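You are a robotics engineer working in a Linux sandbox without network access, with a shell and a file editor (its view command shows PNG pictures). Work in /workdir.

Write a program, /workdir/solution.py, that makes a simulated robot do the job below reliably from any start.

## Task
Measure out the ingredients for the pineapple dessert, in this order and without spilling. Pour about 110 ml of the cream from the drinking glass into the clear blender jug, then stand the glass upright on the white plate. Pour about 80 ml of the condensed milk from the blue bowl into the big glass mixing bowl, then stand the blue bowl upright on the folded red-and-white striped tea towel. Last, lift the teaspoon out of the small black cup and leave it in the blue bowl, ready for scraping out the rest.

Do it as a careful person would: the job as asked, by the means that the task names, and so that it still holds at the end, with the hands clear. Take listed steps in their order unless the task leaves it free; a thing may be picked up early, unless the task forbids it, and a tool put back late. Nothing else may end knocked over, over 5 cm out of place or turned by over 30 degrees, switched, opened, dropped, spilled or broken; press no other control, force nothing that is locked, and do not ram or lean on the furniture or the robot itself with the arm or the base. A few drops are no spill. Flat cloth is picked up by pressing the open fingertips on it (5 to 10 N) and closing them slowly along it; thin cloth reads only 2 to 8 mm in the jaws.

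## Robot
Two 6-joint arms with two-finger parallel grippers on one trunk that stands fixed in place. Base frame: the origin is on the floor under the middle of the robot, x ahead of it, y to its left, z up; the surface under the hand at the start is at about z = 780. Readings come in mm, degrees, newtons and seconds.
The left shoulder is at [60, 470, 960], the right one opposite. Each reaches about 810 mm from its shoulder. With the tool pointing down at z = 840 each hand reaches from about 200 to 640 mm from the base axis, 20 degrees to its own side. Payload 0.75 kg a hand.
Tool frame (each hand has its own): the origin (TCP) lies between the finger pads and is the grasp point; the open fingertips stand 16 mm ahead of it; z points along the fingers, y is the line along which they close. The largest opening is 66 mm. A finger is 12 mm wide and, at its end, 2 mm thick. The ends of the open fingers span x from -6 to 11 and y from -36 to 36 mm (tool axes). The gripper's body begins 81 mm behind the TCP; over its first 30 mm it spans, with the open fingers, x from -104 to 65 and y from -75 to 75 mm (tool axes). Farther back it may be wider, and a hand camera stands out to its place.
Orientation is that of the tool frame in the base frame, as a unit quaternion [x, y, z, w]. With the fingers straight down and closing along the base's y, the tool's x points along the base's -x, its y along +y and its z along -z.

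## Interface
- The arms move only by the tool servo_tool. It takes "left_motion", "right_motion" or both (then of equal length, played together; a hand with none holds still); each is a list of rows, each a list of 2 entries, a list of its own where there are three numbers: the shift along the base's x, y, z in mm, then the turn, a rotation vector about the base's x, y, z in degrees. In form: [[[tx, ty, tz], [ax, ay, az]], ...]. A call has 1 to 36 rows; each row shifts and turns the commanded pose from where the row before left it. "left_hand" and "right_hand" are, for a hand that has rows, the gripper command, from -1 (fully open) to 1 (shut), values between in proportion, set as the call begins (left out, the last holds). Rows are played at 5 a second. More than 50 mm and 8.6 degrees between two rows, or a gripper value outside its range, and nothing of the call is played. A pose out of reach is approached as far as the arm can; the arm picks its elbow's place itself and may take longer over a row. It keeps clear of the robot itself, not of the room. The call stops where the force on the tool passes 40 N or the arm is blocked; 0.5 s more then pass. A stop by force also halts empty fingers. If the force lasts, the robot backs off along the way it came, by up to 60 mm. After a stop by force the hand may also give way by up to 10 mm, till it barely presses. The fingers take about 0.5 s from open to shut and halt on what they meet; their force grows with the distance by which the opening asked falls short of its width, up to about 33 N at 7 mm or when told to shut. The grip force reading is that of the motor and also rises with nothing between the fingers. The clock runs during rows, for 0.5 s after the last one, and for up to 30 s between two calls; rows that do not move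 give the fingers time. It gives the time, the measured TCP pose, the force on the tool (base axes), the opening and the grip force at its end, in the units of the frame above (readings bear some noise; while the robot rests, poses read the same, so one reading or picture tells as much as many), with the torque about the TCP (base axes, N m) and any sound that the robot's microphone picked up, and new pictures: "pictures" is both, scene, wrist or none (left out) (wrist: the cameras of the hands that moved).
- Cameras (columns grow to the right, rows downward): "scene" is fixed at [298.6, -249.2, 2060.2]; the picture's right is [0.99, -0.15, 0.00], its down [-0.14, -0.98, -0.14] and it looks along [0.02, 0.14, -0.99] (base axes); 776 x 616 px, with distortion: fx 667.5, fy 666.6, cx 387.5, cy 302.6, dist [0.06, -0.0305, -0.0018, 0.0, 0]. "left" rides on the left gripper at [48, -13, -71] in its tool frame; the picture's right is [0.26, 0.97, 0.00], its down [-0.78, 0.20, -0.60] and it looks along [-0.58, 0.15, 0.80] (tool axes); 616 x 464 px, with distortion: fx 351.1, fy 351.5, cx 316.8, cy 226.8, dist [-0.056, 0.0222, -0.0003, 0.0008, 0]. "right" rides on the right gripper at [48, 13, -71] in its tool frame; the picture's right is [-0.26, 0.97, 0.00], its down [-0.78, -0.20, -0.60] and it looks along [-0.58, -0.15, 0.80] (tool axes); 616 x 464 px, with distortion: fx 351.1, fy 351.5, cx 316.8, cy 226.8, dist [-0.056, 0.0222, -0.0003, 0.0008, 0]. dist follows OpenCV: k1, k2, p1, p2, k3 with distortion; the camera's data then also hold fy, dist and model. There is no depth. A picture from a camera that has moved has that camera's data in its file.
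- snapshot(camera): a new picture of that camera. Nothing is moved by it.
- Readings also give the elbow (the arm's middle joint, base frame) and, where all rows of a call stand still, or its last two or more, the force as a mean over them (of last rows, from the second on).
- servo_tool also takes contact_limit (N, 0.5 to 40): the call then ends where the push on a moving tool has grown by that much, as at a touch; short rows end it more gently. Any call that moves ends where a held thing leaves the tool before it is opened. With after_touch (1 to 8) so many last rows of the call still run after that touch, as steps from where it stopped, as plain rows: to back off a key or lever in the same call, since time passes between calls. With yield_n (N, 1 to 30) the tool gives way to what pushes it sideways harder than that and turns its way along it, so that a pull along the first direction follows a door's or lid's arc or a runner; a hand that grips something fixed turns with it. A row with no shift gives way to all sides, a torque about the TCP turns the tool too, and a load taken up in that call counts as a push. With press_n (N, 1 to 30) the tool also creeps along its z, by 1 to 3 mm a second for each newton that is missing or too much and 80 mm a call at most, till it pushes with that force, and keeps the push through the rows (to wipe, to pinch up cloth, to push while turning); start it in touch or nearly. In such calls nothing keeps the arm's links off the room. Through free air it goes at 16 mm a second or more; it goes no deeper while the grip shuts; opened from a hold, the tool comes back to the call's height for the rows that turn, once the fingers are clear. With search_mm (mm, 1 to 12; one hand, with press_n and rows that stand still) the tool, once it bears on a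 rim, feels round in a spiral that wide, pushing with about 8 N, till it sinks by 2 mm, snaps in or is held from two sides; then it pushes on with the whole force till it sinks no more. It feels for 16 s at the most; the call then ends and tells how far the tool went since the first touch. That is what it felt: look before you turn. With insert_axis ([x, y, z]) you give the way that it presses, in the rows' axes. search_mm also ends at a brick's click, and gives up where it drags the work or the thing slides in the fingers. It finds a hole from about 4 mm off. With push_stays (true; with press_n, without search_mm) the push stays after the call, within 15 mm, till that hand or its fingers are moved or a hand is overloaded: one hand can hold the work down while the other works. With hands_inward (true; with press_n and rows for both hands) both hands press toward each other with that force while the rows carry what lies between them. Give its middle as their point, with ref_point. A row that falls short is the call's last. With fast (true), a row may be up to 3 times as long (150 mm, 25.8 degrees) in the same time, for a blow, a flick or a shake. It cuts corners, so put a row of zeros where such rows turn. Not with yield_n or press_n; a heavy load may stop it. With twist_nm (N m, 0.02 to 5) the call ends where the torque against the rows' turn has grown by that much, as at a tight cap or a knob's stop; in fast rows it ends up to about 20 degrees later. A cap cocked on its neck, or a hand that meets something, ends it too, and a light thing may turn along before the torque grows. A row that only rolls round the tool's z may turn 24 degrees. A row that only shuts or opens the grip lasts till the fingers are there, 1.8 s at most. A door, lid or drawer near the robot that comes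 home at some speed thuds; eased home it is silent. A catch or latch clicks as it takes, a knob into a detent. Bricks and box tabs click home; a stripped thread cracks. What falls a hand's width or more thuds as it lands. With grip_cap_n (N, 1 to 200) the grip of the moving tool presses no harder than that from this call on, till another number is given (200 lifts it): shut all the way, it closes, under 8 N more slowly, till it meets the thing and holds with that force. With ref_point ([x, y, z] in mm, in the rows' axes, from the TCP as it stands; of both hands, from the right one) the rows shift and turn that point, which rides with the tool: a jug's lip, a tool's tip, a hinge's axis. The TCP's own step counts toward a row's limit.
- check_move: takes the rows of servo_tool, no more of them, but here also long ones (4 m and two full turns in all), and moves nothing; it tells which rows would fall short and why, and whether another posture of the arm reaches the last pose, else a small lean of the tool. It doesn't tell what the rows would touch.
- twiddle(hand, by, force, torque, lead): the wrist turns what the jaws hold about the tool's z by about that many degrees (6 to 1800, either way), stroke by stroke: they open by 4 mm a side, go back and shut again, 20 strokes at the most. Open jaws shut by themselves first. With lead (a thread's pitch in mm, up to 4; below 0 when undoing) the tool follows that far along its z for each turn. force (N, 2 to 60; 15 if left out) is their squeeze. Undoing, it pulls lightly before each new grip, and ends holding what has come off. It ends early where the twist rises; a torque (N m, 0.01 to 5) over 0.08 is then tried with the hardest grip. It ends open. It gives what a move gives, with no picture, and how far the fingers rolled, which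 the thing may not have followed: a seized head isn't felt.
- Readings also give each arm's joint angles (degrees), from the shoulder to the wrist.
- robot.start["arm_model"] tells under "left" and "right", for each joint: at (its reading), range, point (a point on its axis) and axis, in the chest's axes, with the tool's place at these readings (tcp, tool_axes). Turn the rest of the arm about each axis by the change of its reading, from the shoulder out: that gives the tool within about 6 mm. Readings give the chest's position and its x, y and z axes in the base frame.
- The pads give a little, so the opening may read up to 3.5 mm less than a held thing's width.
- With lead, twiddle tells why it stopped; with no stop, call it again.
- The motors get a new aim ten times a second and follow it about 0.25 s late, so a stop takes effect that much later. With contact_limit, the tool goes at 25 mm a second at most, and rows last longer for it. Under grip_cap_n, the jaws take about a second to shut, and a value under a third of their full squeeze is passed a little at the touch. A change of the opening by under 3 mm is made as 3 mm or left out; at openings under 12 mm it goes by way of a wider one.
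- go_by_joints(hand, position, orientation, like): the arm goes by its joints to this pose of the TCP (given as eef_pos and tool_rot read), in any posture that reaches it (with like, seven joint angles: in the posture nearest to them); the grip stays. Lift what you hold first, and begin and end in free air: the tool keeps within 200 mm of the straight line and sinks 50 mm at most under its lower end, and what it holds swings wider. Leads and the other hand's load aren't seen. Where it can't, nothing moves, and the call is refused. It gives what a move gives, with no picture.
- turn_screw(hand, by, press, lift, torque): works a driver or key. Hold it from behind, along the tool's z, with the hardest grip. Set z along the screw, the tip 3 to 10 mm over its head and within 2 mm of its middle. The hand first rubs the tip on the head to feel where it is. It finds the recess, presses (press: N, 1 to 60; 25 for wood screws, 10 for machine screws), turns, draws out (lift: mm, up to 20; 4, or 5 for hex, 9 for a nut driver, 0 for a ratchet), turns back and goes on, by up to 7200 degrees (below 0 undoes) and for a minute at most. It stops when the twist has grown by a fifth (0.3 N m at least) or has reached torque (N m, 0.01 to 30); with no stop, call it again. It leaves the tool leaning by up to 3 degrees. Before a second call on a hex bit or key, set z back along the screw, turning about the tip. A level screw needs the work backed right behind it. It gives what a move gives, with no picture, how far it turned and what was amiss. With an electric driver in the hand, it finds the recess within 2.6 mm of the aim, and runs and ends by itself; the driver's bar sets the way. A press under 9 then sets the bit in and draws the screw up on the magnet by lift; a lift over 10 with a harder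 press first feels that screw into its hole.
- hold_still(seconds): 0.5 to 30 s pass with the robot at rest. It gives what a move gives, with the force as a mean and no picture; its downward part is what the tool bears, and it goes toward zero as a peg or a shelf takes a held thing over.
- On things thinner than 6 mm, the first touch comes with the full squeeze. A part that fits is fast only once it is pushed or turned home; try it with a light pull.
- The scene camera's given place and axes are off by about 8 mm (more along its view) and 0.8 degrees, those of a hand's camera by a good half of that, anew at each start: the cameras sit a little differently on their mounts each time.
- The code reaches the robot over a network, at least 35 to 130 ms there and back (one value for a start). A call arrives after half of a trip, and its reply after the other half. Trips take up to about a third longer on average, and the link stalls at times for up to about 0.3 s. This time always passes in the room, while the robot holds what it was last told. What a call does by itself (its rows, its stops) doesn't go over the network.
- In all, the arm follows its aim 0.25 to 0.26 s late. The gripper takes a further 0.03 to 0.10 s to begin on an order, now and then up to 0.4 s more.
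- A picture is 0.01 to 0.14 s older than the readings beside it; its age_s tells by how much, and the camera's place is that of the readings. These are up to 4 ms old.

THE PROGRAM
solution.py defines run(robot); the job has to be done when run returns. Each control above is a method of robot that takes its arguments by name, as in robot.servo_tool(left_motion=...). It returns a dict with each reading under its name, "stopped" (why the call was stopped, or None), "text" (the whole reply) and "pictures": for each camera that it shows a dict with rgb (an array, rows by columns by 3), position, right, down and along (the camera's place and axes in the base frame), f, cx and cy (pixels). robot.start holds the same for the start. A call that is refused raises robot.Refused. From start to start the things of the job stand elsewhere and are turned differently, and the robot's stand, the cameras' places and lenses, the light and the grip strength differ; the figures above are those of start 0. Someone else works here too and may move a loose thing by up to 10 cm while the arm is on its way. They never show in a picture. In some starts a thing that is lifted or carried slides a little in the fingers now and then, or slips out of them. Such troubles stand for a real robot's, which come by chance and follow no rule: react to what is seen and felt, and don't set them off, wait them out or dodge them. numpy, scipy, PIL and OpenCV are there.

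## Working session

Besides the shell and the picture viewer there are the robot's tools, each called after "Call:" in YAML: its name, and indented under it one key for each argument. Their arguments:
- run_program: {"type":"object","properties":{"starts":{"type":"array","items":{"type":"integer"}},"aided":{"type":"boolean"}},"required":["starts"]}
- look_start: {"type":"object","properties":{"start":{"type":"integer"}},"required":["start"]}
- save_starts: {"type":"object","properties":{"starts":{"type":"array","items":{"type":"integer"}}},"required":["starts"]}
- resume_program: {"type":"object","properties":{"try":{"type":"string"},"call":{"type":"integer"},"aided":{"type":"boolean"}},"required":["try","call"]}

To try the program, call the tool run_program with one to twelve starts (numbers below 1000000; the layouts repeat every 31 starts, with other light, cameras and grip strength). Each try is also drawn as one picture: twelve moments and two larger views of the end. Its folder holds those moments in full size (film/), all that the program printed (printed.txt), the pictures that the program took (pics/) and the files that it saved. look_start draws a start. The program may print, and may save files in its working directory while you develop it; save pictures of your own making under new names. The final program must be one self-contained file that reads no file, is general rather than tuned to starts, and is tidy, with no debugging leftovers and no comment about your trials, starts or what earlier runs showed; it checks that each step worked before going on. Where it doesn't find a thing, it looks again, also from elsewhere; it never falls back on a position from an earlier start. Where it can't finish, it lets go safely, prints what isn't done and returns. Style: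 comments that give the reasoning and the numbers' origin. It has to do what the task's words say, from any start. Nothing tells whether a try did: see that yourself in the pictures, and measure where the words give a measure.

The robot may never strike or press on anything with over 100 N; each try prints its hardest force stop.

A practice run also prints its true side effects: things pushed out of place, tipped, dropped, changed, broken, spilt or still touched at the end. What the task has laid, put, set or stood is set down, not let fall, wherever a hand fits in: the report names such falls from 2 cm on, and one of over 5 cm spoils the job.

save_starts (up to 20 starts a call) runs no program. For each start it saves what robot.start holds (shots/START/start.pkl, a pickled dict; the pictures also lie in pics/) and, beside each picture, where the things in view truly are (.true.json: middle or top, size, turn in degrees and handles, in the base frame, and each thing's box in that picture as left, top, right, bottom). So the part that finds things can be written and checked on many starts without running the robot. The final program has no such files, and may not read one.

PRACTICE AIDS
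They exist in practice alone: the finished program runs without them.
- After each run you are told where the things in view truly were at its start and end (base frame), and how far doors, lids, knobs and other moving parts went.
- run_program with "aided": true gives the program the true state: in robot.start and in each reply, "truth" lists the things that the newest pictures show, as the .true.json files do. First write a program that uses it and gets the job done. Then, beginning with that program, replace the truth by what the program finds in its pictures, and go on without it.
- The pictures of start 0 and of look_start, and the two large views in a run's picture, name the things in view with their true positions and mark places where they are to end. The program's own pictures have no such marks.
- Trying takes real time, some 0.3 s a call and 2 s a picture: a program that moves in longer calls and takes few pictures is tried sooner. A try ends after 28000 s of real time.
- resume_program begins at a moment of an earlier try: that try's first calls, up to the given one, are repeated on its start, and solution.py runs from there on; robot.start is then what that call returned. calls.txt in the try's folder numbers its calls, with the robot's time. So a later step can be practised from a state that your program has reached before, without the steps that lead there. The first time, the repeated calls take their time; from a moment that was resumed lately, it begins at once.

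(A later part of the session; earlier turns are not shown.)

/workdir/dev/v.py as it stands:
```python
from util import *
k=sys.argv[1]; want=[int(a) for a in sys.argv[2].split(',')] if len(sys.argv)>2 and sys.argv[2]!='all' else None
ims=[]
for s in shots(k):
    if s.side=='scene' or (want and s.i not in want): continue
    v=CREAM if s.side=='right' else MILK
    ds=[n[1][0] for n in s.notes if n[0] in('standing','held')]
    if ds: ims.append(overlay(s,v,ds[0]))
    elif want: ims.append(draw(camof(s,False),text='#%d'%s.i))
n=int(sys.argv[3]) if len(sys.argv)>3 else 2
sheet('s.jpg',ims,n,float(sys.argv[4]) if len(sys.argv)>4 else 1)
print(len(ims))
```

Call:
run_program:
  starts: [0,1,3,7,12,16]
  aided: true

```text
start 0: the program ran to its end; ended at 1373 s after 593 calls; force stops 0; side effects: none; picture: runs/017_start0/film.png
truly, at the start (base frame, mm): drinking glass middle [550.0, -385.0, 826.0], turned -105.0 degrees; blender jug middle [479.0, -186.0, 891.0], turned 170.0 degrees; side plate middle [291.0, -415.0, 790.0], turned 78.0 degrees; blue bowl middle [460.0, 60.0, 811.0], turned -90.0 degrees; glass mixing bowl middle [460.0, 260.0, 830.0], turned -90.0 degrees; folded tea towel middle [290.0, 50.0, 788.0], turned -90.0 degrees; teaspoon middle [592.0, 74.0, 834.0], turned -75.0 degrees; filler cap middle [320.0, 650.0, 801.0], turned -90.0 degrees; blender lid middle [320.0, 650.0, 792.0], turned -90.0 degrees
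truly, at the end (base frame, mm): drinking glass middle [288.0, -411.0, 832.0], turned -40.0 degrees; blender jug middle [479.0, -186.0, 891.0], turned 170.0 degrees; side plate middle [291.0, -415.0, 790.0], turned 78.0 degrees; blue bowl middle [279.0, 47.0, 827.0], turned -98.0 degrees; glass mixing bowl middle [460.0, 260.0, 830.0], turned -90.0 degrees; folded tea towel middle [290.0, 50.0, 788.0], turned -90.0 degrees; teaspoon middle [583.0, 69.0, 834.0], turned -85.0 degrees; blender lid middle [320.0, 650.0, 792.0], turned -90.0 degrees
truly, parts that move: kitchen scale tare button slides from 0 (shut) to 2 (open) mm: -0 at the start, -0 to -0 on the way, -0 at the end; blender speed dial turns from 0 (shut) to 135 (open) degrees: 0 at the start, 0 to 0 on the way, 0 at the end; jug safety pin slides from 0 (shut) to 5 (open) mm: -0 at the start, -0 to -0 on the way, -0 at the end
3.4] [-5.6 44.9 35.2]
#515 spoon 1.00 [580.  127.2 873.2] [-6.2 45.  35. ]
#515 miss 55 4.25 [580.  127.2 873.2]
#520 spoon 1.00 [581.4 127.6 872.4] [-6.3 45.2 34.6]
#520 miss 30 2.27 [581.4 127.6 872.4]
#522 spoon 1.00 [582.  129.  871.7] [-6.6 45.9 33.6]
#522 miss 0 2.42 [582.  129.  871.7]
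Trying again: the fingers missed the teaspoon.
#527 travel 60.35
#529 best grip the blue bowl 27.20 -60
#529 travel 97.11
#532 standing p [-34.   15.1 135.8] ax [ 30.8  18.  -44.8] lev 0.00 up [ 30.8  18.  -44.8] share 0.84 0.00 [283.7  56.3 859.6]
#532 travel 100.95
#535 spot black cup [593.   52.1 836. ] 0.82
#536 spot saucepan [756.9  85.8 878. ] 0.98
#536 spot mixing bowl [461.1 272.5 881. ] 0.29
#536 spot blender jug [ 462.3 -168.7 1001. ] 0.87
#537 find 1.00 [578.6 129.8 877.6] [-7.8 44.5 35.3]
#537 best grip the teaspoon 19.53 
#537 grip [  2.6 -29.9   9.8]
#537 travel 68.53
#540 spoon 1.00 [574.5 120.3 868.5] [-4.4 45.  35.2]
#542 spoon 1.00 [577.5 124.6 871.3] [-5.  45.1 35. ]
#542 miss 55 5.70 [577.5 124.6 871.3]
#545 spoon 1.00 [578.4 125.1 872.5] [-5.4 45.3 34.7]
#545 miss 30 2.10 [578.4 125.1 872.5]
#549 spoon 1.00 [578.8 125.5 873. ] [-6.2 45.5 34.2]
#549 miss 0 1.47 [578.8 125.5 873. ]
Trying again: the fingers missed the teaspoon.
#554 travel 69.34
#556 best grip the blue bowl 26.93 -60
#556 travel 97.11
#559 standing p [-32.6  14.3 136.3] ax [ 30.6  18.1 -44.9] lev 0.00 up [ 30.6  18.1 -44.9] share 0.84 0.00 [283.6  56.  859.8]
#559 travel 100.49
#562 spot black cup [593.   51.8 836. ] 0.82
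#563 spot saucepan [756.9  85.8 878. ] 0.98
#563 spot mixing bowl [461.  272.1 881. ] 0.29
#563 spot blender jug [ 462.6 -168.4 1001. ] 0.87
#564 find 1.00 [580.3 130.3 877.6] [-4.7 44.9 35.3]
#564 best grip the teaspoon 13.97 
#564 grip [  2.6 -29.9   9.8]
#564 travel 68.20
#567 spoon 1.00 [575.5 119.8 867.6] [-1.5 45.2 35.2]
#569 spoon 1.00 [578.8 125.  870.2] [-2.2 45.3 35. ]
#569 miss 55 8.08 [578.8 125.  870.2]
#574 spoon 1.00 [580.1 125.  870.2] [-2.6 45.5 34.7]
#574 miss 30 4.93 [580.1 125.  870.2]
#577 spoon 1.00 [580.6 126.  872.1] [-3.3 45.9 34.2]
#577 miss 0 4.32 [580.6 126.  872.1]
#582 spoon 1.00 [580.5 125.9 871.4] [-3.2 46.3 33.6]
#582 miss 0 3.21 [580.5 125.9 871.4]
#584 spoon 1.00 [581.3 126.5 868.9] [-2.7 47.3 32.3]
#584 miss 0 3.03 [581.3 126.5 868.9]
Trying again: the fingers missed the teaspoon.
#588 travel 78.32
Stopped: too many attempts with the teaspoon.
#591 travel 319.86
#593 travel 277.35
Not done: leaving the teaspoon in the blue bowl.

start 1: the program ran to its end; ended at 165 s after 84 calls; force stops 0; side effects: none; picture: runs/017_start1/film.png
truly, at the start (base frame, mm): drinking glass middle [527.0, -309.0, 826.0], turned 6.0 degrees; blender jug middle [430.0, -60.0, 891.0], turned -90.0 degrees; side plate middle [304.0, -320.0, 790.0], turned -179.0 degrees; blue bowl middle [460.0, 110.0, 811.0], turned -90.0 degrees; glass mixing bowl middle [460.0, 310.0, 830.0], turned -90.0 degrees; folded tea towel middle [290.0, 100.0, 788.0], turned -90.0 degrees; teaspoon middle [592.0, 124.0, 834.0], turned -75.0 degrees; filler cap middle [320.0, 700.0, 801.0], turned -90.0 degrees; blender lid middle [320.0, 700.0, 792.0], turned -90.0 degrees
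truly, at the end (base frame, mm): drinking glass middle [533.0, -306.0, 826.0], turned 2.0 degrees; blender jug middle [430.0, -60.0, 891.0], turned -90.0 degrees; side plate middle [304.0, -320.0, 790.0], turned -179.0 degrees; blue bowl middle [460.0, 110.0, 811.0], turned -90.0 degrees; glass mixing bowl middle [460.0, 310.0, 830.0], turned -90.0 degrees; folded tea towel middle [290.0, 100.0, 788.0], turned -90.0 degrees; teaspoon middle [592.0, 124.0, 834.0], turned -75.0 degrees; filler cap middle [320.0, 700.0, 801.0], turned -90.0 degrees; blender lid middle [320.0, 700.0, 792.0], turned -90.0 degrees; whisk middle [610.0, 635.0, 807.0], turned 2.0 degrees
truly, parts that move: blender speed dial turns from 0 (shut) to 135 (open) degrees: 0 at the start, 0 to 0 on the way, 0 at the end
lev 0.00 up [ 33.7   0.3 -46.3] share 0.65 0.00 333.01
#23 miss 30 1.89 [ 532.9 -317.7  879.6]
#25 standing p [ 5.7 38.5 -7. ] ax [ 34.   -0.1 -46.1] lev 0.00 up [ 34.   -0.1 -46.1] share 0.42 0.00 333.01
#25 miss 0 1.96 [ 533.5 -317.8  878.8]
#29 held p [ 4.1 36.  -4.7] ax [ 30.3   3.8 -48.5] lev 40.57 up [ 32.9   2.  -46.9] share 0.33 0.35 161.89 22.07
#31 spot blender jug [ 433.8  -86.3 1001. ] 0.70
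#31 spot white plate [ 310.6 -326.8  800. ] 0.87
#31 spot blue bowl [459.1 102.7 841. ] 1.00
#31 spot mixing bowl [456.7 301.1 881. ] 0.99
#31 spot tea towel [287.5  91.  798. ] 0.71
#31 spot black cup [597.7  88.2 836. ] 0.92
#31 spot saucepan [752.4 121.1 878. ] 0.99
#31 best tilt the drinking glass 47.85 -5
#31 carry [[0. 0. 0.] 0.50 0] 38.56
#34 spot blender jug [ 431.8  -87.3 1001. ] 0.63
#34 carry [[0. 0. 0.] 0 0] 38.54
#35 held p [ 2.1 36.   7.7] ax [ 25.5 -10.6 -50.2] lev 38.98 up [ 28.   31.6 -38.7] share 0.27 0.38 168.22 1.54
Trying again: the drinking glass has slid too far out of the fingers.
#35 best set down the drinking glass 48.00 -10
#35 carry [[0. 0. 0.] 0 0] 21.17
#38 held p [ 0.6 36.3  7.7] ax [ 11.4  -4.1 -56. ] lev 76.49 up [ 27.7 -12.6 -48.5] share 0.20 0.07 26.47 5.60
#43 held p [ 0.1 36.3  9.9] ax [ 11.1 -11.  -55.1] lev 74.12 up [ 25.1  -9.8 -50.6] share 0.23 0.11 34.97 -1.05
#46 held p [ 4.4 36.7  1.5] ax [ 30.8  -2.2 -48.3] lev 70.34 up [ 28.9 -11.3 -48.2] share 0.20 0.05 48.60 13.17
#50 down 909.20 0.40 5.83
#51 down 907.00 0.40 5.53
#52 down 905.60 1.90 4.43
#53 down 903.70 1.20 3.83
#54 down 901.30 3.00 3.73
#55 down 899.40 2.90 3.13
#56 down 897.90 2.60 2.13
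#57 down 895.10 4.00 2.43
#58 down 892.20 3.10 2.83
#59 down 888.60 3.50 3.93
#60 down 888.00 4.90 2.03
#61 down 887.90 5.90 -0.37
#62 down 887.50 7.80 -2.47
#63 down 886.90 10.10 -4.37
#64 down 886.40 12.10 -6.37
#65 down 885.80 14.70 -8.27
#66 down 885.20 14.80 -10.17
#67 down 885.10 17.00 -12.57
#68 down 884.20 17.60 -14.17
#69 down 883.90 19.30 -16.37
#70 down 883.10 20.60 -18.07
#71 down 873.10 15.10 -10.57
Stopped: nothing took the weight.
#72 travel 308.21
#74 down 872.70 17.60 -12.67
#75 down 872.70 18.20 -15.17
#76 down 872.50 20.90 -17.47
#77 down 872.00 24.20 -19.47
#78 down 871.90 26.30 -21.87
#79 down 871.80 27.70 -24.27
#83 travel 63.76
Not done: pouring the cream into the jug and standing the glass on the plate.
Not done: pouring the condensed milk into the mixing bowl and standing the blue bowl on the towel.
Not done: leaving the teaspoon in the blue bowl.

start 3: the program ran to its end; ended at 887 s after 400 calls; force stops 0; side effects: none; picture: runs/017_start3/film.png
truly, at the start (base frame, mm): drinking glass middle [484.0, -286.0, 826.0], turned 7.0 degrees; blender jug middle [430.0, -110.0, 891.0], turned -90.0 degrees; side plate middle [287.0, -421.0, 790.0], turned -5.0 degrees; blue bowl middle [460.0, 60.0, 811.0], turned -90.0 degrees; glass mixing bowl middle [470.0, 289.0, 830.0], turned 87.0 degrees; folded tea towel middle [290.0, 50.0, 788.0], turned -90.0 degrees; teaspoon middle [592.0, 74.0, 834.0], turned -75.0 degrees; filler cap middle [320.0, 650.0, 801.0], turned -90.0 degrees; blender lid middle [320.0, 650.0, 792.0], turned -90.0 degrees
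truly, at the end (base frame, mm): drinking glass middle [285.0, -417.0, 832.0], turned 20.0 degrees; blender jug middle [430.0, -110.0, 891.0], turned -90.0 degrees; side plate middle [287.0, -421.0, 790.0], turned -5.0 degrees; blue bowl middle [298.0, 47.0, 827.0], turned -92.0 degrees; glass mixing bowl middle [466.0, 305.0, 830.0], turned 87.0 degrees; folded tea towel middle [290.0, 50.0, 788.0], turned -90.0 degrees; teaspoon middle [599.0, 74.0, 834.0], turned -92.0 degrees; filler cap middle [320.0, 650.0, 801.0], turned -90.0 degrees; blender lid middle [320.0, 650.0, 792.0], turned -90.0 degrees
truly, parts that move: kitchen scale tare button slides from 0 (shut) to 2 (open) mm: -0 at the start, -0 to -0 on the way, -0 at the end; blender speed dial turns from 0 (shut) to 135 (open) degrees: 0 at the start, 0 to 0 on the way, 0 at the end; jug safety pin slides from 0 (shut) to 5 (open) mm: -0 at the start, -0 to -0 on the way, -0 at the end; pulse button slides from 0 (shut) to 3 (open) mm: -0 at the start, -0 to -0 on the way, -0 at the end
0.80
#324 spot mixing bowl [469.1 276.8 881. ] 0.37
#324 spot blender jug [ 421.8 -132.  1001. ] 0.67
#325 find 1.00 [599.8 120.8 877.6] [ 4.7 44.9 35.3]
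#325 best grip the teaspoon 10.13 
#325 grip [  7.9 -29.3  29.3]
#325 travel 68.06
#328 spoon 1.00 [613.5 121.6 870. ] [ 0.8 45.2 35.2]
#330 spoon 1.00 [612.6 127.2 869.7] [ 1.9 45.5 34.8]
#330 miss 55 10.77 [612.6 127.2 869.7]
#332 spoon 1.00 [616.3 127.4 863.8] [ 1.6 46.2 33.9]
#332 miss 30 9.04 [616.3 127.4 863.8]
#335 spoon 1.00 [622.4 136.3 865.9] [ 6.9 46.3 33. ]
#335 miss 0 10.98 [622.4 136.3 865.9]
#338 spoon 1.00 [626.2 129.1 862.5] [11.1 45.9 32.5]
#338 miss 0 8.60 [626.2 129.1 862.5]
#340 spoon 1.00 [629.3 131.  860.8] [13.5 45.4 32.2]
#340 miss 0 3.51 [629.3 131.  860.8]
Trying again: the fingers missed the teaspoon.
#345 travel 64.55
#347 travel 320.02
#349 spot black cup [588.5  42.3 836. ] 0.82
#350 spot saucepan [746.4  70.3 878. ] 0.80
#350 spot mixing bowl [468.6 276.6 881. ] 0.37
#350 spot blender jug [ 422.3 -132.  1001. ] 0.68
#351 find 1.00 [587.4 123.2 877.6] [ 1.6 45.1 35.3]
#351 best grip the teaspoon 21.87 
#351 grip [ 10.5 -39.1  28.8]
#351 travel 73.04
#354 spoon 1.00 [595.9 125.5 878.1] [-3.2 45.1 35.1]
#356 spoon 1.00 [593.4 126.9 877. ] [-2.9 45.5 34.6]
#356 miss 55 4.85 [593.4 126.9 877. ]
#361 spoon 1.00 [595.2 129.3 874.7] [-3.2 46.3 33.6]
#361 miss 30 2.87 [595.2 129.3 874.7]
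#365 spoon 1.00 [595.9 132.1 873.5] [-2.8 47.3 32.2]
#365 miss 0 2.41 [595.9 132.1 873.5]
Trying again: the fingers missed the teaspoon.
#370 travel 64.81
#372 travel 320.02
#374 spot black cup [588.1  42.1 836. ] 0.82
#375 spot saucepan [746.7  70.  878. ] 0.80
#375 spot mixing bowl [469.3 277.1 881. ] 0.38
#375 spot blender jug [ 422.3 -132.  1001. ] 0.67
#376 find 1.00 [587.  123.  877.6] [ 1.6 45.1 35.3]
#376 best grip the teaspoon 22.08 
#376 grip [ 10.5 -39.1  28.8]
#376 travel 73.03
#379 spoon 1.00 [596.8 125.7 878.4] [-2.  45.2 35.2]
#381 spoon 1.00 [595.  127.2 876.3] [-1.9 45.5 34.8]
#381 miss 55 4.59 [595.  127.2 876.3]
#384 spoon 1.00 [597.  128.8 872.3] [-2.1 46.2 33.8]
#384 miss 30 5.37 [597.  128.8 872.3]
#389 spoon 1.00 [598.1 133.9 873. ] [-1.7 47.1 32.5]
#389 miss 0 6.20 [598.1 133.9 873. ]
#394 spoon 1.00 [610.1 137.7 865.9] [ 4.4 47.7 31.5]
#394 miss 0 13.05 [610.1 137.7 865.9]
Trying again: the teaspoon is no longer where it was.
#395 travel 61.93
Stopped: too many attempts with the teaspoon.
#398 travel 320.02
#400 travel 262.26
Not done: leaving the teaspoon in the blue bowl.

start 7: the program ran to its end; ended at 665 s after 241 calls; force stops 2, the hardest at 40 N; side effects: none; picture: runs/017_start7/film.png
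truly, at the start (base frame, mm): drinking glass middle [589.0, -256.0, 826.0], turned 60.0 degrees; blender jug middle [430.0, -60.0, 891.0], turned -90.0 degrees; side plate middle [331.0, -314.0, 790.0], turned -82.0 degrees; blue bowl middle [460.0, 110.0, 811.0], turned -90.0 degrees; glass mixing bowl middle [524.0, 308.0, 830.0], turned 1.0 degrees; folded tea towel middle [290.0, 100.0, 788.0], turned -90.0 degrees; teaspoon middle [592.0, 124.0, 834.0], turned -75.0 degrees; filler cap middle [320.0, 700.0, 801.0], turned -90.0 degrees; blender lid middle [320.0, 700.0, 792.0], turned -90.0 degrees
truly, at the end (base frame, mm): drinking glass middle [557.0, -308.0, 826.0], turned 67.0 degrees; blender jug middle [430.0, -60.0, 891.0], turned -90.0 degrees; side plate middle [331.0, -314.0, 790.0], turned -82.0 degrees; blue bowl middle [460.0, 110.0, 811.0], turned -90.0 degrees; glass mixing bowl middle [524.0, 308.0, 830.0], turned 1.0 degrees; folded tea towel middle [290.0, 100.0, 788.0], turned -90.0 degrees; teaspoon middle [592.0, 124.0, 834.0], turned -75.0 degrees; filler cap middle [320.0, 700.0, 801.0], turned -90.0 degrees; blender lid middle [320.0, 700.0, 792.0], turned -90.0 degrees; kitchen scale tare button middle [504.0, 715.0, 799.0], slid to -0.0 (shut 0.0, open 2.0); whisk middle [610.0, 635.0, 807.0], turned 2.0 degrees
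truly, parts that move: kitchen scale tare button slides from 0 (shut) to 2 (open) mm: -0 at the start, -0 to -0 on the way, -0 at the end; blender speed dial turns from 0 (shut) to 135 (open) degrees: 0 at the start, 0 to 0 on the way, 0 at the end; pulse button slides from 0 (shut) to 3 (open) mm: -0 at the start, -0 to -0 on the way, -0 at the end; jug safety pin slides from 0 (shut) to 5 (open) mm: -0 at the start, -0 to -0 on the way, -0 at the end
 0.00 333.01
Trying again: cannot make out the drinking glass.
#201 travel 66.40
#204 spot drinking glass [ 578.  -323.2  834.4] 0.72
#204 best grip the drinking glass 35.52 -10
#204 travel 180.59
#207 standing p [ 24.4 -41.1 204.7] ax [ 23.3  27.4 -44.6] lev 0.86 up [ 23.3  27.4 -44.6] share 0.57 0.23 329.18
#207 travel 190.12
#210 spot drinking glass [ 579.  -324.2  834.4] 0.69
#210 best grip the drinking glass 35.51 -10
#210 travel 177.31
#213 standing p [-18.7 -54.4 280.1] ax [ 11.7  10.3 -55.1] lev 2.43 up [ 11.7  10.3 -55.1] share 0.86 0.62 322.20
#218 standing p [ -8.4  -7.1 118.2] ax [ 13.6  -7.6 -55.1] lev 1.19 up [ 13.6  -7.6 -55.1] share 0.63 0.47 327.69
#223 standing p [-6.7  3.1 96.7] ax [  1.9 -13.9 -55.6] lev 0.79 up [  1.9 -13.9 -55.6] share 0.86 0.55 329.48
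#228 standing p [-76.4 -65.3 148.6] ax [ 32.3   3.9 -47.1] lev 1.56 up [ 32.3   3.9 -47.1] share 0.53 0.41 326.06
#228 best grip the drinking glass -4.20 5
Trying again: no free way to grip the drinking glass.
#230 travel 189.47
#232 right hand out of reach, approached as far as the arm can: row 12 (row 12: joint 5 at its end (1 is at the shoulder); short by 11.0 mm and 1.0 degrees)
#233 spot drinking glass [ 568.3 -319.2  815.3] 0.31
#233 best grip the drinking glass -4.20 5
Trying again: no free way to grip the drinking glass.
#234 right hand out of reach, approached as far as the arm can: row 2 (row 2: joint 5 at its end (1 is at the shoulder); short by 5.0 mm and 0.0 degrees)
#235 STOPPED stopped in row 6 (right hand): the arm was blocked (forearm on something outside); the commanded pose is now the measured one
#235 right hand out of reach, approached as far as the arm can: row 6 (row 6: joint 5 at its end (1 is at the shoulder); short by 11.0 mm and 0.0 degrees)
Stopped: the right arm stopped: stopped in row 6 (right hand): the arm was blocked (forearm on something outside); the commanded pose is now the measured one.
#236 travel 320.36
#238 right hand out of reach, approached as far as the arm can: row 4 (row 4: joint 5 at its end (1 is at the shoulder); short by 11.0 mm and 0.0 degrees)
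#239 right hand out of reach, approached as far as the arm can: row 5 (row 5: joint 5 at its end (1 is at the shoulder); short by 9.0 mm and 0.0 degrees)
#241 travel 304.82
Not done: pouring the cream into the jug and standing the glass on the plate.
Not done: pouring the condensed milk into the mixing bowl and standing the blue bowl on the towel.
Not done: leaving the teaspoon in the blue bowl.

start 12: the program ran to its end; ended at 711 s after 297 calls; force stops 0; side effects: none; picture: runs/017_start12/film.png
truly, at the start (base frame, mm): drinking glass middle [500.0, -315.0, 826.0], turned 57.0 degrees; blender jug middle [430.0, -60.0, 891.0], turned -90.0 degrees; side plate middle [305.0, -316.0, 790.0], turned -105.0 degrees; blue bowl middle [460.0, 110.0, 811.0], turned -90.0 degrees; glass mixing bowl middle [345.0, 349.0, 830.0], turned 93.0 degrees; folded tea towel middle [290.0, 100.0, 788.0], turned -90.0 degrees; teaspoon middle [592.0, 124.0, 834.0], turned -75.0 degrees; filler cap middle [320.0, 700.0, 801.0], turned -90.0 degrees; blender lid middle [320.0, 700.0, 792.0], turned -90.0 degrees
truly, at the end (base frame, mm): drinking glass middle [306.0, -311.0, 832.0], turned 83.0 degrees; blender jug middle [430.0, -60.0, 891.0], turned -90.0 degrees; side plate middle [305.0, -316.0, 790.0], turned -105.0 degrees; blue bowl middle [460.0, 110.0, 811.0], turned -90.0 degrees; glass mixing bowl middle [345.0, 349.0, 830.0], turned 93.0 degrees; folded tea towel middle [290.0, 100.0, 788.0], turned -90.0 degrees; teaspoon middle [592.0, 124.0, 834.0], turned -75.0 degrees; filler cap middle [320.0, 700.0, 801.0], turned -90.0 degrees; blender lid middle [320.0, 700.0, 792.0], turned -90.0 degrees; kitchen scale tare button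 middle [504.0, 715.0, 799.0], slid to -0.0 (shut 0.0, open 2.0); whisk middle [610.0, 635.0, 807.0], turned 2.0 degrees
truly, parts that move: kitchen scale tare button slides from 0 (shut) to 2 (open) mm: -0 at the start, -0 to -0 on the way, -0 at the end; blender speed dial turns from 0 (shut) to 135 (open) degrees: 0 at the start, 0 to 0 on the way, 0 at the end; jug safety pin slides from 0 (shut) to 5 (open) mm: -0 at the start, -0 to -0 on the way, -0 at the end
inking glass [ 258.2 -359.7  885.3] 0.21
#231 best grip the drinking glass 48.00 -25
#231 travel 162.99
#234 standing p [-10.2 -46.   26.2] ax [ 48.4  -6.7 -29.9] lev 0.97 up [ 48.4  -6.7 -29.9] share 0.48 0.17 328.70
#234 travel 162.99
#237 spot drinking glass [ 255.3 -358.4  885.3] 0.24
Trying again: cannot read the level in the drinking glass.
#241 travel 228.35
#243 spot drinking glass [ 255.3 -358.4  885.3] 0.25
#243 best grip the drinking glass 48.00 -25
#243 travel 177.71
#246 standing p [-44.5 -45.4  64. ] ax [ 30.9 -10.7 -47. ] lev 31.35 up [ 30.9 -10.7 -47. ] share 0.33 0.07 199.03
#246 travel 177.71
#249 spot drinking glass [ 255.3 -358.4  885.3] 0.23
#249 best grip the drinking glass 48.00 -25
#249 travel 195.12
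#252 standing p [-117.4  -53.2  122.1] ax [ 22.   -1.  -52.9] lev 58.42 up [ 22.   -1.  -52.9] share 0.20 0.26 92.73
#252 travel 195.12
#255 spot drinking glass [ 255.3 -358.4  885.3] 0.23
#255 best grip the drinking glass 48.00 -25
#255 travel 162.99
#258 standing p [-10.1 -46.2  26.2] ax [ 48.4  -6.6 -30. ] lev 9.74 up [ 48.4  -6.6 -30. ] share 0.49 0.08 290.09
#258 travel 162.99
#261 spot drinking glass [ 257.3 -358.7  885.3] 0.23
Trying again: cannot read the level in the drinking glass.
#265 travel 228.35
#267 spot drinking glass [ 257.3 -358.4  885.3] 0.23
#267 best grip the drinking glass 48.00 -25
#267 travel 177.71
#270 standing p [-29.6 -41.1  36. ] ax [ 43.1 -11.9 -35.8] lev 23.88 up [ 43.1 -11.9 -35.8] share 0.42 0.13 229.88
#270 travel 177.71
#273 spot drinking glass [ 255.3 -358.4  885.3] 0.23
#273 best grip the drinking glass 48.00 -25
#273 travel 195.12
#276 standing p [-68.9 -29.7  66.9] ax [ 26.3 -29.9 -41.2] lev 29.13 up [ 26.3 -29.9 -41.2] share 0.38 0.12 208.12
#276 travel 195.12
#279 spot drinking glass [ 257.1 -359.   885.3] 0.21
#279 best grip the drinking glass 48.00 -25
#279 travel 162.99
#282 standing p [-11.7 -46.3  27.5] ax [ 47.9  -9.  -30.1] lev 30.48 up [ 47.9  -9.  -30.1] share 0.57 0.15 202.59
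#282 travel 162.99
#285 spot drinking glass [ 257.3 -358.4  885.3] 0.23
Trying again: cannot read the level in the drinking glass.
#289 travel 228.35
#291 spot drinking glass [ 255.3 -358.4  885.3] 0.22
Stopped: too many attempts with the drinking glass.
#292 travel 252.86
#297 travel 228.35
Not done: pouring the cream into the jug and standing the glass on the plate.
Not done: pouring the condensed milk into the mixing bowl and standing the blue bowl on the towel.
Not done: leaving the teaspoon in the blue bowl.

start 16: the program ran to its end; ended at 157 s after 95 calls; force stops 1, the hardest at 40 N; side effects: none; picture: runs/017_start16/film.png
truly, at the start (base frame, mm): drinking glass middle [621.0, -324.0, 826.0], turned 146.0 degrees; blender jug middle [387.0, -109.0, 891.0], turned 168.0 degrees; side plate middle [356.0, -378.0, 790.0], turned -3.0 degrees; blue bowl middle [510.0, 110.0, 811.0], turned -90.0 degrees; glass mixing bowl middle [510.0, 310.0, 830.0], turned -90.0 degrees; folded tea towel middle [340.0, 100.0, 788.0], turned -90.0 degrees; teaspoon middle [642.0, 124.0, 834.0], turned -75.0 degrees; filler cap middle [370.0, 700.0, 801.0], turned -90.0 degrees; blender lid middle [370.0, 700.0, 792.0], turned -90.0 degrees
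truly, at the end (base frame, mm): drinking glass middle [642.0, -304.0, 826.0], turned 149.0 degrees; blender jug middle [387.0, -109.0, 891.0], turned 168.0 degrees; side plate middle [356.0, -378.0, 790.0], turned -3.0 degrees; blue bowl middle [510.0, 110.0, 811.0], turned -90.0 degrees; glass mixing bowl middle [510.0, 310.0, 830.0], turned -90.0 degrees; folded tea towel middle [340.0, 100.0, 788.0], turned -90.0 degrees; teaspoon middle [642.0, 124.0, 834.0], turned -75.0 degrees; filler cap middle [370.0, 700.0, 801.0], turned -90.0 degrees; blender lid middle [370.0, 700.0, 792.0], turned -90.0 degrees; kitchen scale tare button middle [554.0, 715.0, 799.0], slid to -0.0 (shut 0.0, open 2.0)
truly, parts that move: kitchen scale tare button slides from 0 (shut) to 2 (open) mm: -0 at the start, -0 to -0 on the way, -0 at the end; blender speed dial turns from 0 (shut) to 135 (open) degrees: 0 at the start, 0 to 0 on the way, 0 at the end
0 standing p [-6.1 35.5 16.9] ax [ 37.   -3.3 -43.6] lev 0.00 up [ 37.   -3.3 -43.6] share 0.63 0.00 333.01
#30 miss 30 5.40 [ 617.1 -315.5  866.7]
#33 standing p [ 7.7 34.6 -6.4] ax [ 37.4  -2.6 -43.4] lev 0.00 up [ 37.4  -2.6 -43.4] share 0.36 0.00 333.01
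#33 miss 0 3.48 [ 616.8 -312.1  867.5]
#38 standing p [  6.9  37.6 -11.2] ax [ 31.   -6.1 -47.8] lev 0.00 up [ 31.   -6.1 -47.8] share 0.29 0.00 333.01
#38 miss 0 3.17 [ 616.6 -312.5  869.6]
#43 standing p [  7.6  36.9 -10.9] ax [ 29.6  -7.4 -48.5] lev 0.00 up [ 29.6  -7.4 -48.5] share 0.30 0.00 333.01
#43 miss 0 3.08 [ 616.2 -313.3  869.4]
#47 held p [ 3.  36.2 -3.9] ax [ 29.9   2.9 -48.8] lev -3.27 up [ 29.6   5.7 -48.8] share 0.25 0.19 347.59 20.36
#50 held p [ 5.5 37.2 -7.2] ax [ 30.4  10.9 -47.3] lev -2.16 up [ 33.7   7.7 -45.7] share 0.12 0.08 342.66 29.11
#53 held p [ 5.8 37.3 -6.7] ax [ 29.6  10.8 -47.8] lev -3.15 up [ 34.5   8.  -45. ] share 0.14 0.08 347.07 29.01
Trying again: cannot see how the drinking glass hangs.
#53 best set down the drinking glass 47.63 -25
#53 carry [[0. 0. 0.] 0 0] 48.00
#55 held p [ 3.4 36.5 -3.2] ax [ 27.    3.3 -50.4] lev 33.08 up [ 37.8  -2.  -43. ] share 0.19 0.44 191.99 20.60
#58 down 880.00 3.30 2.20
#59 down 876.30 -0.20 3.40
#60 down 874.00 0.80 3.20
#61 down 873.20 1.90 1.50
#62 down 871.40 2.50 0.80
#63 down 868.30 2.30 1.40
#64 down 866.80 3.90 0.40
#65 down 866.60 6.50 -1.90
#66 down 866.50 8.60 -4.30
#67 down 866.40 10.20 -6.70
#68 down 866.20 10.50 -9.00
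#69 down 866.20 12.80 -11.50
#70 down 865.90 14.60 -13.70
#71 down 865.70 15.70 -16.00
#72 down 865.60 19.30 -18.40
#73 down 865.50 20.60 -20.80
#74 down 865.40 20.70 -23.20
#75 down 865.10 22.90 -25.40
#76 down 864.90 23.10 -27.70
#77 down 864.80 24.60 -30.10
#78 down 863.50 24.20 -31.30
#79 down 863.30 27.00 -33.60
Stopped: nothing took the weight.
#80 travel 320.36
#82 down 862.50 26.80 -35.30
#83 down 862.50 28.60 -37.80
#84 down 862.40 29.50 -40.20
#85 down 862.00 30.60 -42.30
#86 down 861.20 31.90 -44.00
#87 down 860.50 31.80 -45.80
#88 down 860.00 31.30 -47.80
#89 down 860.10 36.10 -50.40
#90 STOPPED stopped in row 2 (right hand): the force on the tool passed its limit at 40 N (the readings are from after the stop); the commanded pose is now the measured one
#94 travel 71.21
Not done: pouring the cream into the jug and standing the glass on the plate.
Not done: pouring the condensed milk into the mixing bowl and standing the blue bowl on the towel.
Not done: leaving the teaspoon in the blue bowl.
```

```bash
cd /workdir/runs/017_start0; grep -n "RESULT\|stage\|Trying\|Poured\|STOP\|sound" printed.txt | head -40; cd ../017_start3;  grep -n "RESULT\|stage\|Trying\|Poured\|STOP\|sound" printed.txt | head -40; cd ../017_start12;  grep -n "RESULT\|stage\|Trying\|Poured\|STOP\|sound" printed.txt | head; cd ../017_start7;  grep -n "RESULT\|stage\|Trying\|Poured\|STOP\|sound" printed.txt | head -20
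```

```text
39:Trying again: cannot see how the drinking glass hangs.
77:Trying again: cannot read the level in the drinking glass.
90:#115 RESULT drinking glass 0.00 150.84
104:Trying again: cannot see how the drinking glass hangs.
141:Trying again: cannot read the level in the drinking glass.
154:#210 RESULT drinking glass 150.84 151.47
215:#279 RESULT drinking glass 151.47 159.29
218:Poured 159 ml from the drinking glass.
247:#321 stage 25.14 poured 28.57 short 51.43 lead -1.57
249:#332 stage 30.25 poured 25.47 short 25.96 lead -4.07
251:#344 stage 33.17 poured 28.46 short -2.50 lead -3.92
282:#379 RESULT blue bowl 82.50 85.02
285:Poured 85 ml from the blue bowl.
302:Trying again: the fingers missed the teaspoon.
320:Trying again: the fingers missed the teaspoon.
338:Trying again: the fingers missed the teaspoon.
358:Trying again: the fingers missed the teaspoon.
376:Trying again: the load slipped out of the left hand.
397:Trying again: the fingers missed the teaspoon.
418:Trying again: the fingers missed the teaspoon.
443:Trying again: the fingers missed the teaspoon.
41:#44 stage 63.00 poured 57.96 short 52.04 lead -6.79
43:#57 stage 72.85 poured 56.89 short -4.85 lead -5.41
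68:#80 RESULT drinking glass 114.85 118.15
71:Poured 118 ml from the drinking glass.
100:#119 stage 25.10 poured 35.85 short 44.15 lead -0.84
102:#129 stage 28.98 poured 32.54 short 11.61 lead -1.32
104:#139 stage 29.96 poured 8.77 short 2.84 lead -1.35
140:#185 RESULT blue bowl 77.16 75.26
143:Poured 75 ml from the blue bowl.
160:Trying again: the fingers missed the teaspoon.
182:Trying again: the teaspoon is no longer where it was.
204:Trying again: the teaspoon is no longer where it was.
226:Trying again: the teaspoon is no longer where it was.
246:Trying again: the teaspoon is no longer where it was.
268:Trying again: the fingers missed the teaspoon.
286:Trying again: the fingers missed the teaspoon.
306:Trying again: the teaspoon is no longer where it was.
45:Trying again: cannot see how the drinking glass hangs.
72:#94 RESULT drinking glass 0.00 0.98
79:Trying again: the drinking glass is no longer where it was.
98:#128 RESULT drinking glass 0.98 124.31
151:Trying again: cannot read the level in the drinking glass.
171:Trying again: cannot read the level in the drinking glass.
189:Trying again: cannot read the level in the drinking glass.
207:Trying again: cannot read the level in the drinking glass.
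225:Trying again: cannot read the level in the drinking glass.
42:Trying again: the drinking glass is no longer where it was.
72:Trying again: cannot read the level in the drinking glass.
93:Trying again: cannot read the level in the drinking glass.
105:#137 RESULT drinking glass 0.00 1.11
108:#142 STOPPED stopped in row 6 (right hand): the force on the tool passed its limit at 40 N (the readings are from after the stop); the commanded pose is now the measured one
109:Trying again: the right arm stopped: stopped in row 6 (right hand): the force on the tool passed its limit at 40 N (the readings are from after the stop); the commanded pose is now the measured one.
116:#152 RESULT drinking glass 1.11 -173.61
119:#157 STOPPED stopped in row 3 (right hand): the force on the tool passed its limit at 40 N (the readings are from after the stop); the commanded pose is now the measured one
120:Trying again: the right arm stopped: stopped in row 3 (right hand): the force on the tool passed its limit at 40 N (the readings are from after the stop); the commanded pose is now the measured one.
135:#183 RESULT drinking glass -173.61 -173.01
143:Trying again: cannot make out the drinking glass.
158:Trying again: no free way to grip the drinking glass.
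163:Trying again: no free way to grip the drinking glass.
165:#235 STOPPED stopped in row 6 (right hand): the arm was blocked (forearm on something outside); the commanded pose is now the measured one
```

View /workdir/runs/017_start0/film.png

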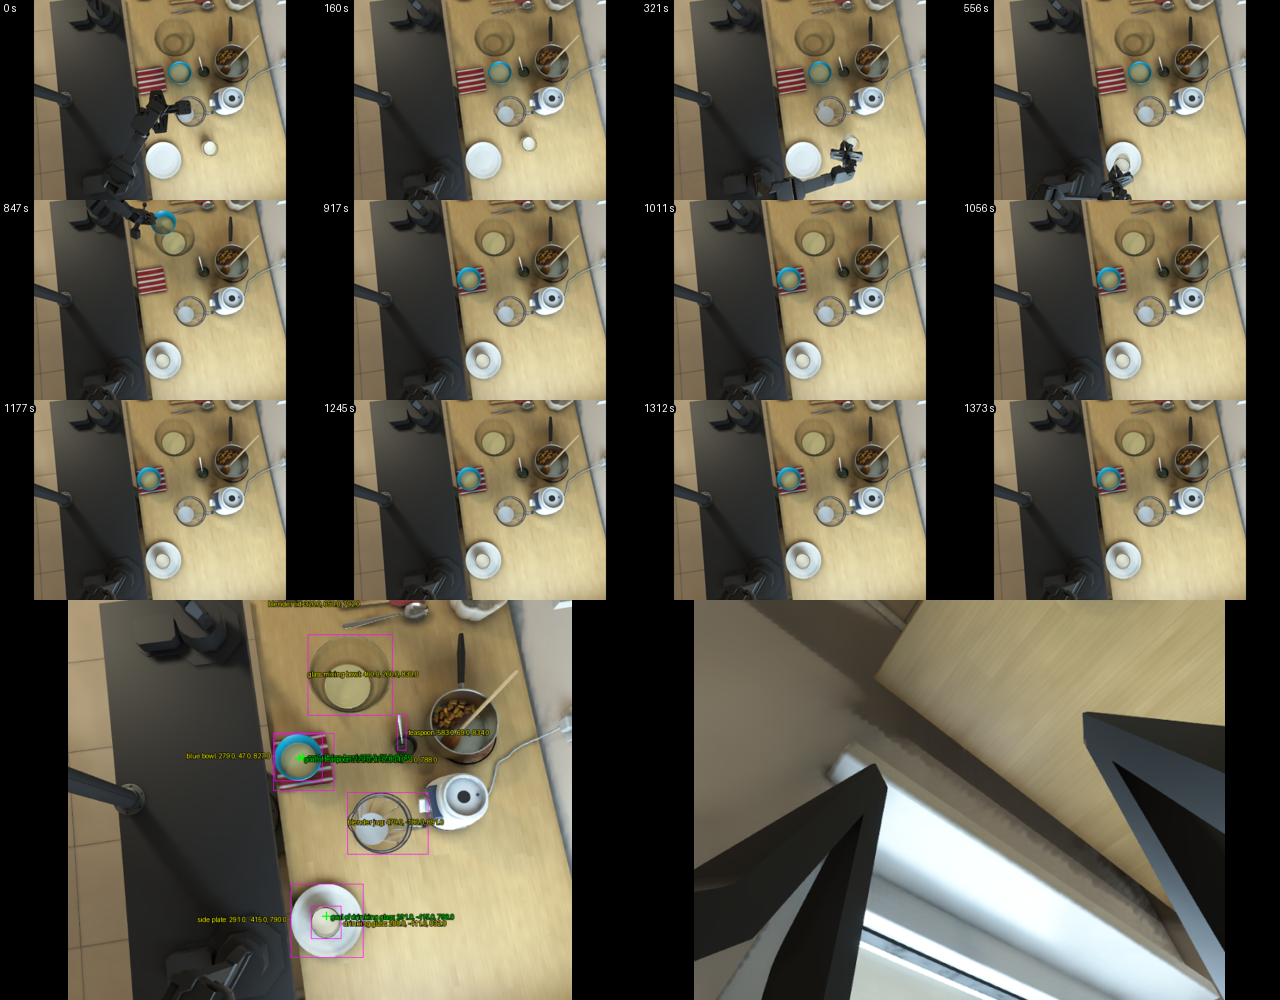

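```bash
cd /workdir/runs/017_start0; sed -n 8,100p printed.txt | cut -c1-150 | grep -v "travel\|down\|best"; cd /workdir/dev; python3 v.py 017_start0 $(grep "standing\|held" ../runs/017_start0/printed.txt | head -12 | sed 's/#\([0-9]*\).*/\1/' | paste -sd,) 3 0.8
```

```text
#5 spot tea towel [286.1  39.4 798. ] 0.69
#5 spot black cup [597.1  39.5 836. ] 0.82
#6 spot saucepan [754.4  67.2 878. ] 0.98
#7 spot drinking glass [ 552. -391.  872.] 0.92
#7 spot blender jug [ 459.7 -187.3 1001. ] 0.87
#7 spot white plate [ 292. -424.  800.] 1.00
#10 standing p [-35.7 -26.  221.9] ax [ 42.   -3.6 -38.8] lev 0.43 up [ 42.   -3.6 -38.8] share 0.57 0.23 331.07
#13 spot drinking glass [ 552. -391.  872.] 0.92
#16 standing p [-78.5 -25.2 267.3] ax [ 24.7   7.5 -51.1] lev -0.52 up [ 24.7   7.5 -51.1] share 0.71 0.25 335.33
#19 spot drinking glass [ 552. -391.  872.] 0.91
#22 standing p [-18.  -34.  250.5] ax [ 14.9   6.4 -55. ] lev 2.16 up [ 14.9   6.4 -55. ] share 0.98 0.97 323.40
#24 standing p [ -1.2 -11.9  75.2] ax [ 23.    4.6 -52.3] lev 1.16 up [ 23.    4.6 -52.3] share 0.79 0.92 327.85
#27 standing p [-25.6  38.5  36.5] ax [ 31.4  -2.1 -47.9] lev 0.00 up [ 31.4  -2.1 -47.9] share 0.57 0.00 333.01
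#27 miss 55 1.42 [ 553.9 -383.   872.4]
#29 standing p [-12.2  36.8  15.1] ax [ 31.6  -2.3 -47.7] lev 0.00 up [ 31.6  -2.3 -47.7] share 0.54 0.00 333.01
#29 miss 30 1.55 [ 553.  -383.8  871.9]
#31 standing p [ 3.2 35.7 -8. ] ax [ 31.7  -1.5 -47.7] lev 0.00 up [ 31.7  -1.5 -47.7] share 0.38 0.00 333.01
#31 miss 0 2.91 [ 551.9 -384.9  871.4]
#35 held p [-2.8 25.8 15.2] ax [ 10.2  35.7 -43.6] lev -4.64 up [ 32.9   0.6 -46.9] share 0.13 0.05 353.72 16.16
#38 held p [ 4.7 32.8 -1.9] ax [  9.3  15.7 -54.3] lev -5.49 up [ 32.9   0.7 -46.9] share 0.10 0.02 357.47 26.70
#41 held p [ 3.4 31.1  3.1] ax [  9.1  23.5 -51.4] lev -0.05 up [ 33.4   1.4 -46.5] share 0.12 0.05 333.22 24.94
Trying again: cannot see how the drinking glass hangs.
#41 carry [[0. 0. 0.] 0 0] 48.00
#44 held p [-4.5 23.7 18.2] ax [ 10.3  39.9 -39.8] lev 28.33 up [ 35.3   0.3 -45.1] share 0.14 0.03 211.44 14.18
#49 held p [ 3.3 31.7  2. ] ax [ 12.3  22.6 -51.2] lev 7.40 up [ 32.7   6.1 -46.6] share 0.10 0.08 300.32 25.68
#52 held p [  9.2  35.1 -15.1] ax [ 13.   -2.  -55.8] lev 28.44 up [ 35.9   1.  -44.6] share 0.07 0.09 210.98 31.14
#76 spot drinking glass [ 548.1 -358.4  881.8] 0.92
#79 standing p [-54.2 -16.8 248.5] ax [ 33.6  -6.3 -46. ] lev 1.08 up [ 33.6  -6.3 -46. ] share 0.69 0.38 328.19
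#81 standing p [-48.5   0.1  97.1] ax [ 33.6 -12.5 -44.7] lev 9.63 up [ 33.6 -12.5 -44.7] share 0.30 0.14 290.58
#84 spot drinking glass [ 550.4 -360.4  867.4] 0.91
#87 standing p [-12.3 -65.1 256.8] ax [  1.2  14.5 -55.4] lev 36.82 up [  1.2  14.5 -55.4] share 0.85 0.62 176.84
#89 standing p [-13.9  -6.2 123.8] ax [ 10.4  18.8 -53.1] lev 13.09 up [ 10.4  18.8 -53.1] share 0.72 0.15 275.61
#92 spot drinking glass [ 552.7 -361.4  859.5] 0.90
#95 standing p [ -9.1 -23.4 191.8] ax [ 20.9   1.8 -53.3] lev 36.63 up [ 20.9   1.8 -53.3] share 0.49 0.71 177.64
#98 spot drinking glass [ 552.7 -360.4  859.5] 0.91
Trying again: cannot read the level in the drinking glass.
#101 spot drinking glass [ 552.7 -360.4  859.5] 0.93
#104 standing p [-39.9 -18.2 207.5] ax [ 42.5  -8.  -37.6] lev 3.21 up [ 42.5  -8.  -37.6] share 0.54 0.16 318.76
#107 spot drinking glass [ 552.7 -360.4  859.5] 0.93
#110 standing p [-88.7 -16.5 244.2] ax [ 14.8   3.6 -55.2] lev 30.83 up [ 14.8   3.6 -55.2] share 0.75 0.67 201.14
#113 standing p [-14.4 -10.3 136.4] ax [ 23.8   3.8 -52. ] lev 36.11 up [ 23.8   3.8 -52. ] share 0.89 1.00 179.71
#115 standing p [-31.5 -14.6 143.7] ax [ 20.    5.7 -53.4] lev 36.78 up [ 20.    5.7 -53.4] share 0.89 0.97 177.02
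#115 RESULT drinking glass 0.00 150.84
#118 spot white plate [ 292.7 -416.6  800. ] 1.00
#123 standing p [-21.3  38.8  34.3] ax [ 33.4  -0.2 -46.5] lev 0.00 up [ 33.4  -0.2 -46.5] share 0.58 0.00 333.01
#123 miss 55 5.82 [ 551.2 -360.8  871.4]
#127 standing p [-11.9  35.9  15.4] ax [ 33.2  -1.5 -46.6] lev 0.00 up [ 33.2  -1.5 -46.6] share 0.56 0.00 333.01
#127 miss 30 1.58 [ 551.  -360.9  871.1]
#130 standing p [ 4.3 36.1 -8.2] ax [ 33.3  -2.1 -46.6] lev 0.00 up [ 33.3  -2.1 -46.6] share 0.38 0.00 333.01
#130 miss 0 1.63 [ 550.8 -361.3  871.3]
12
```

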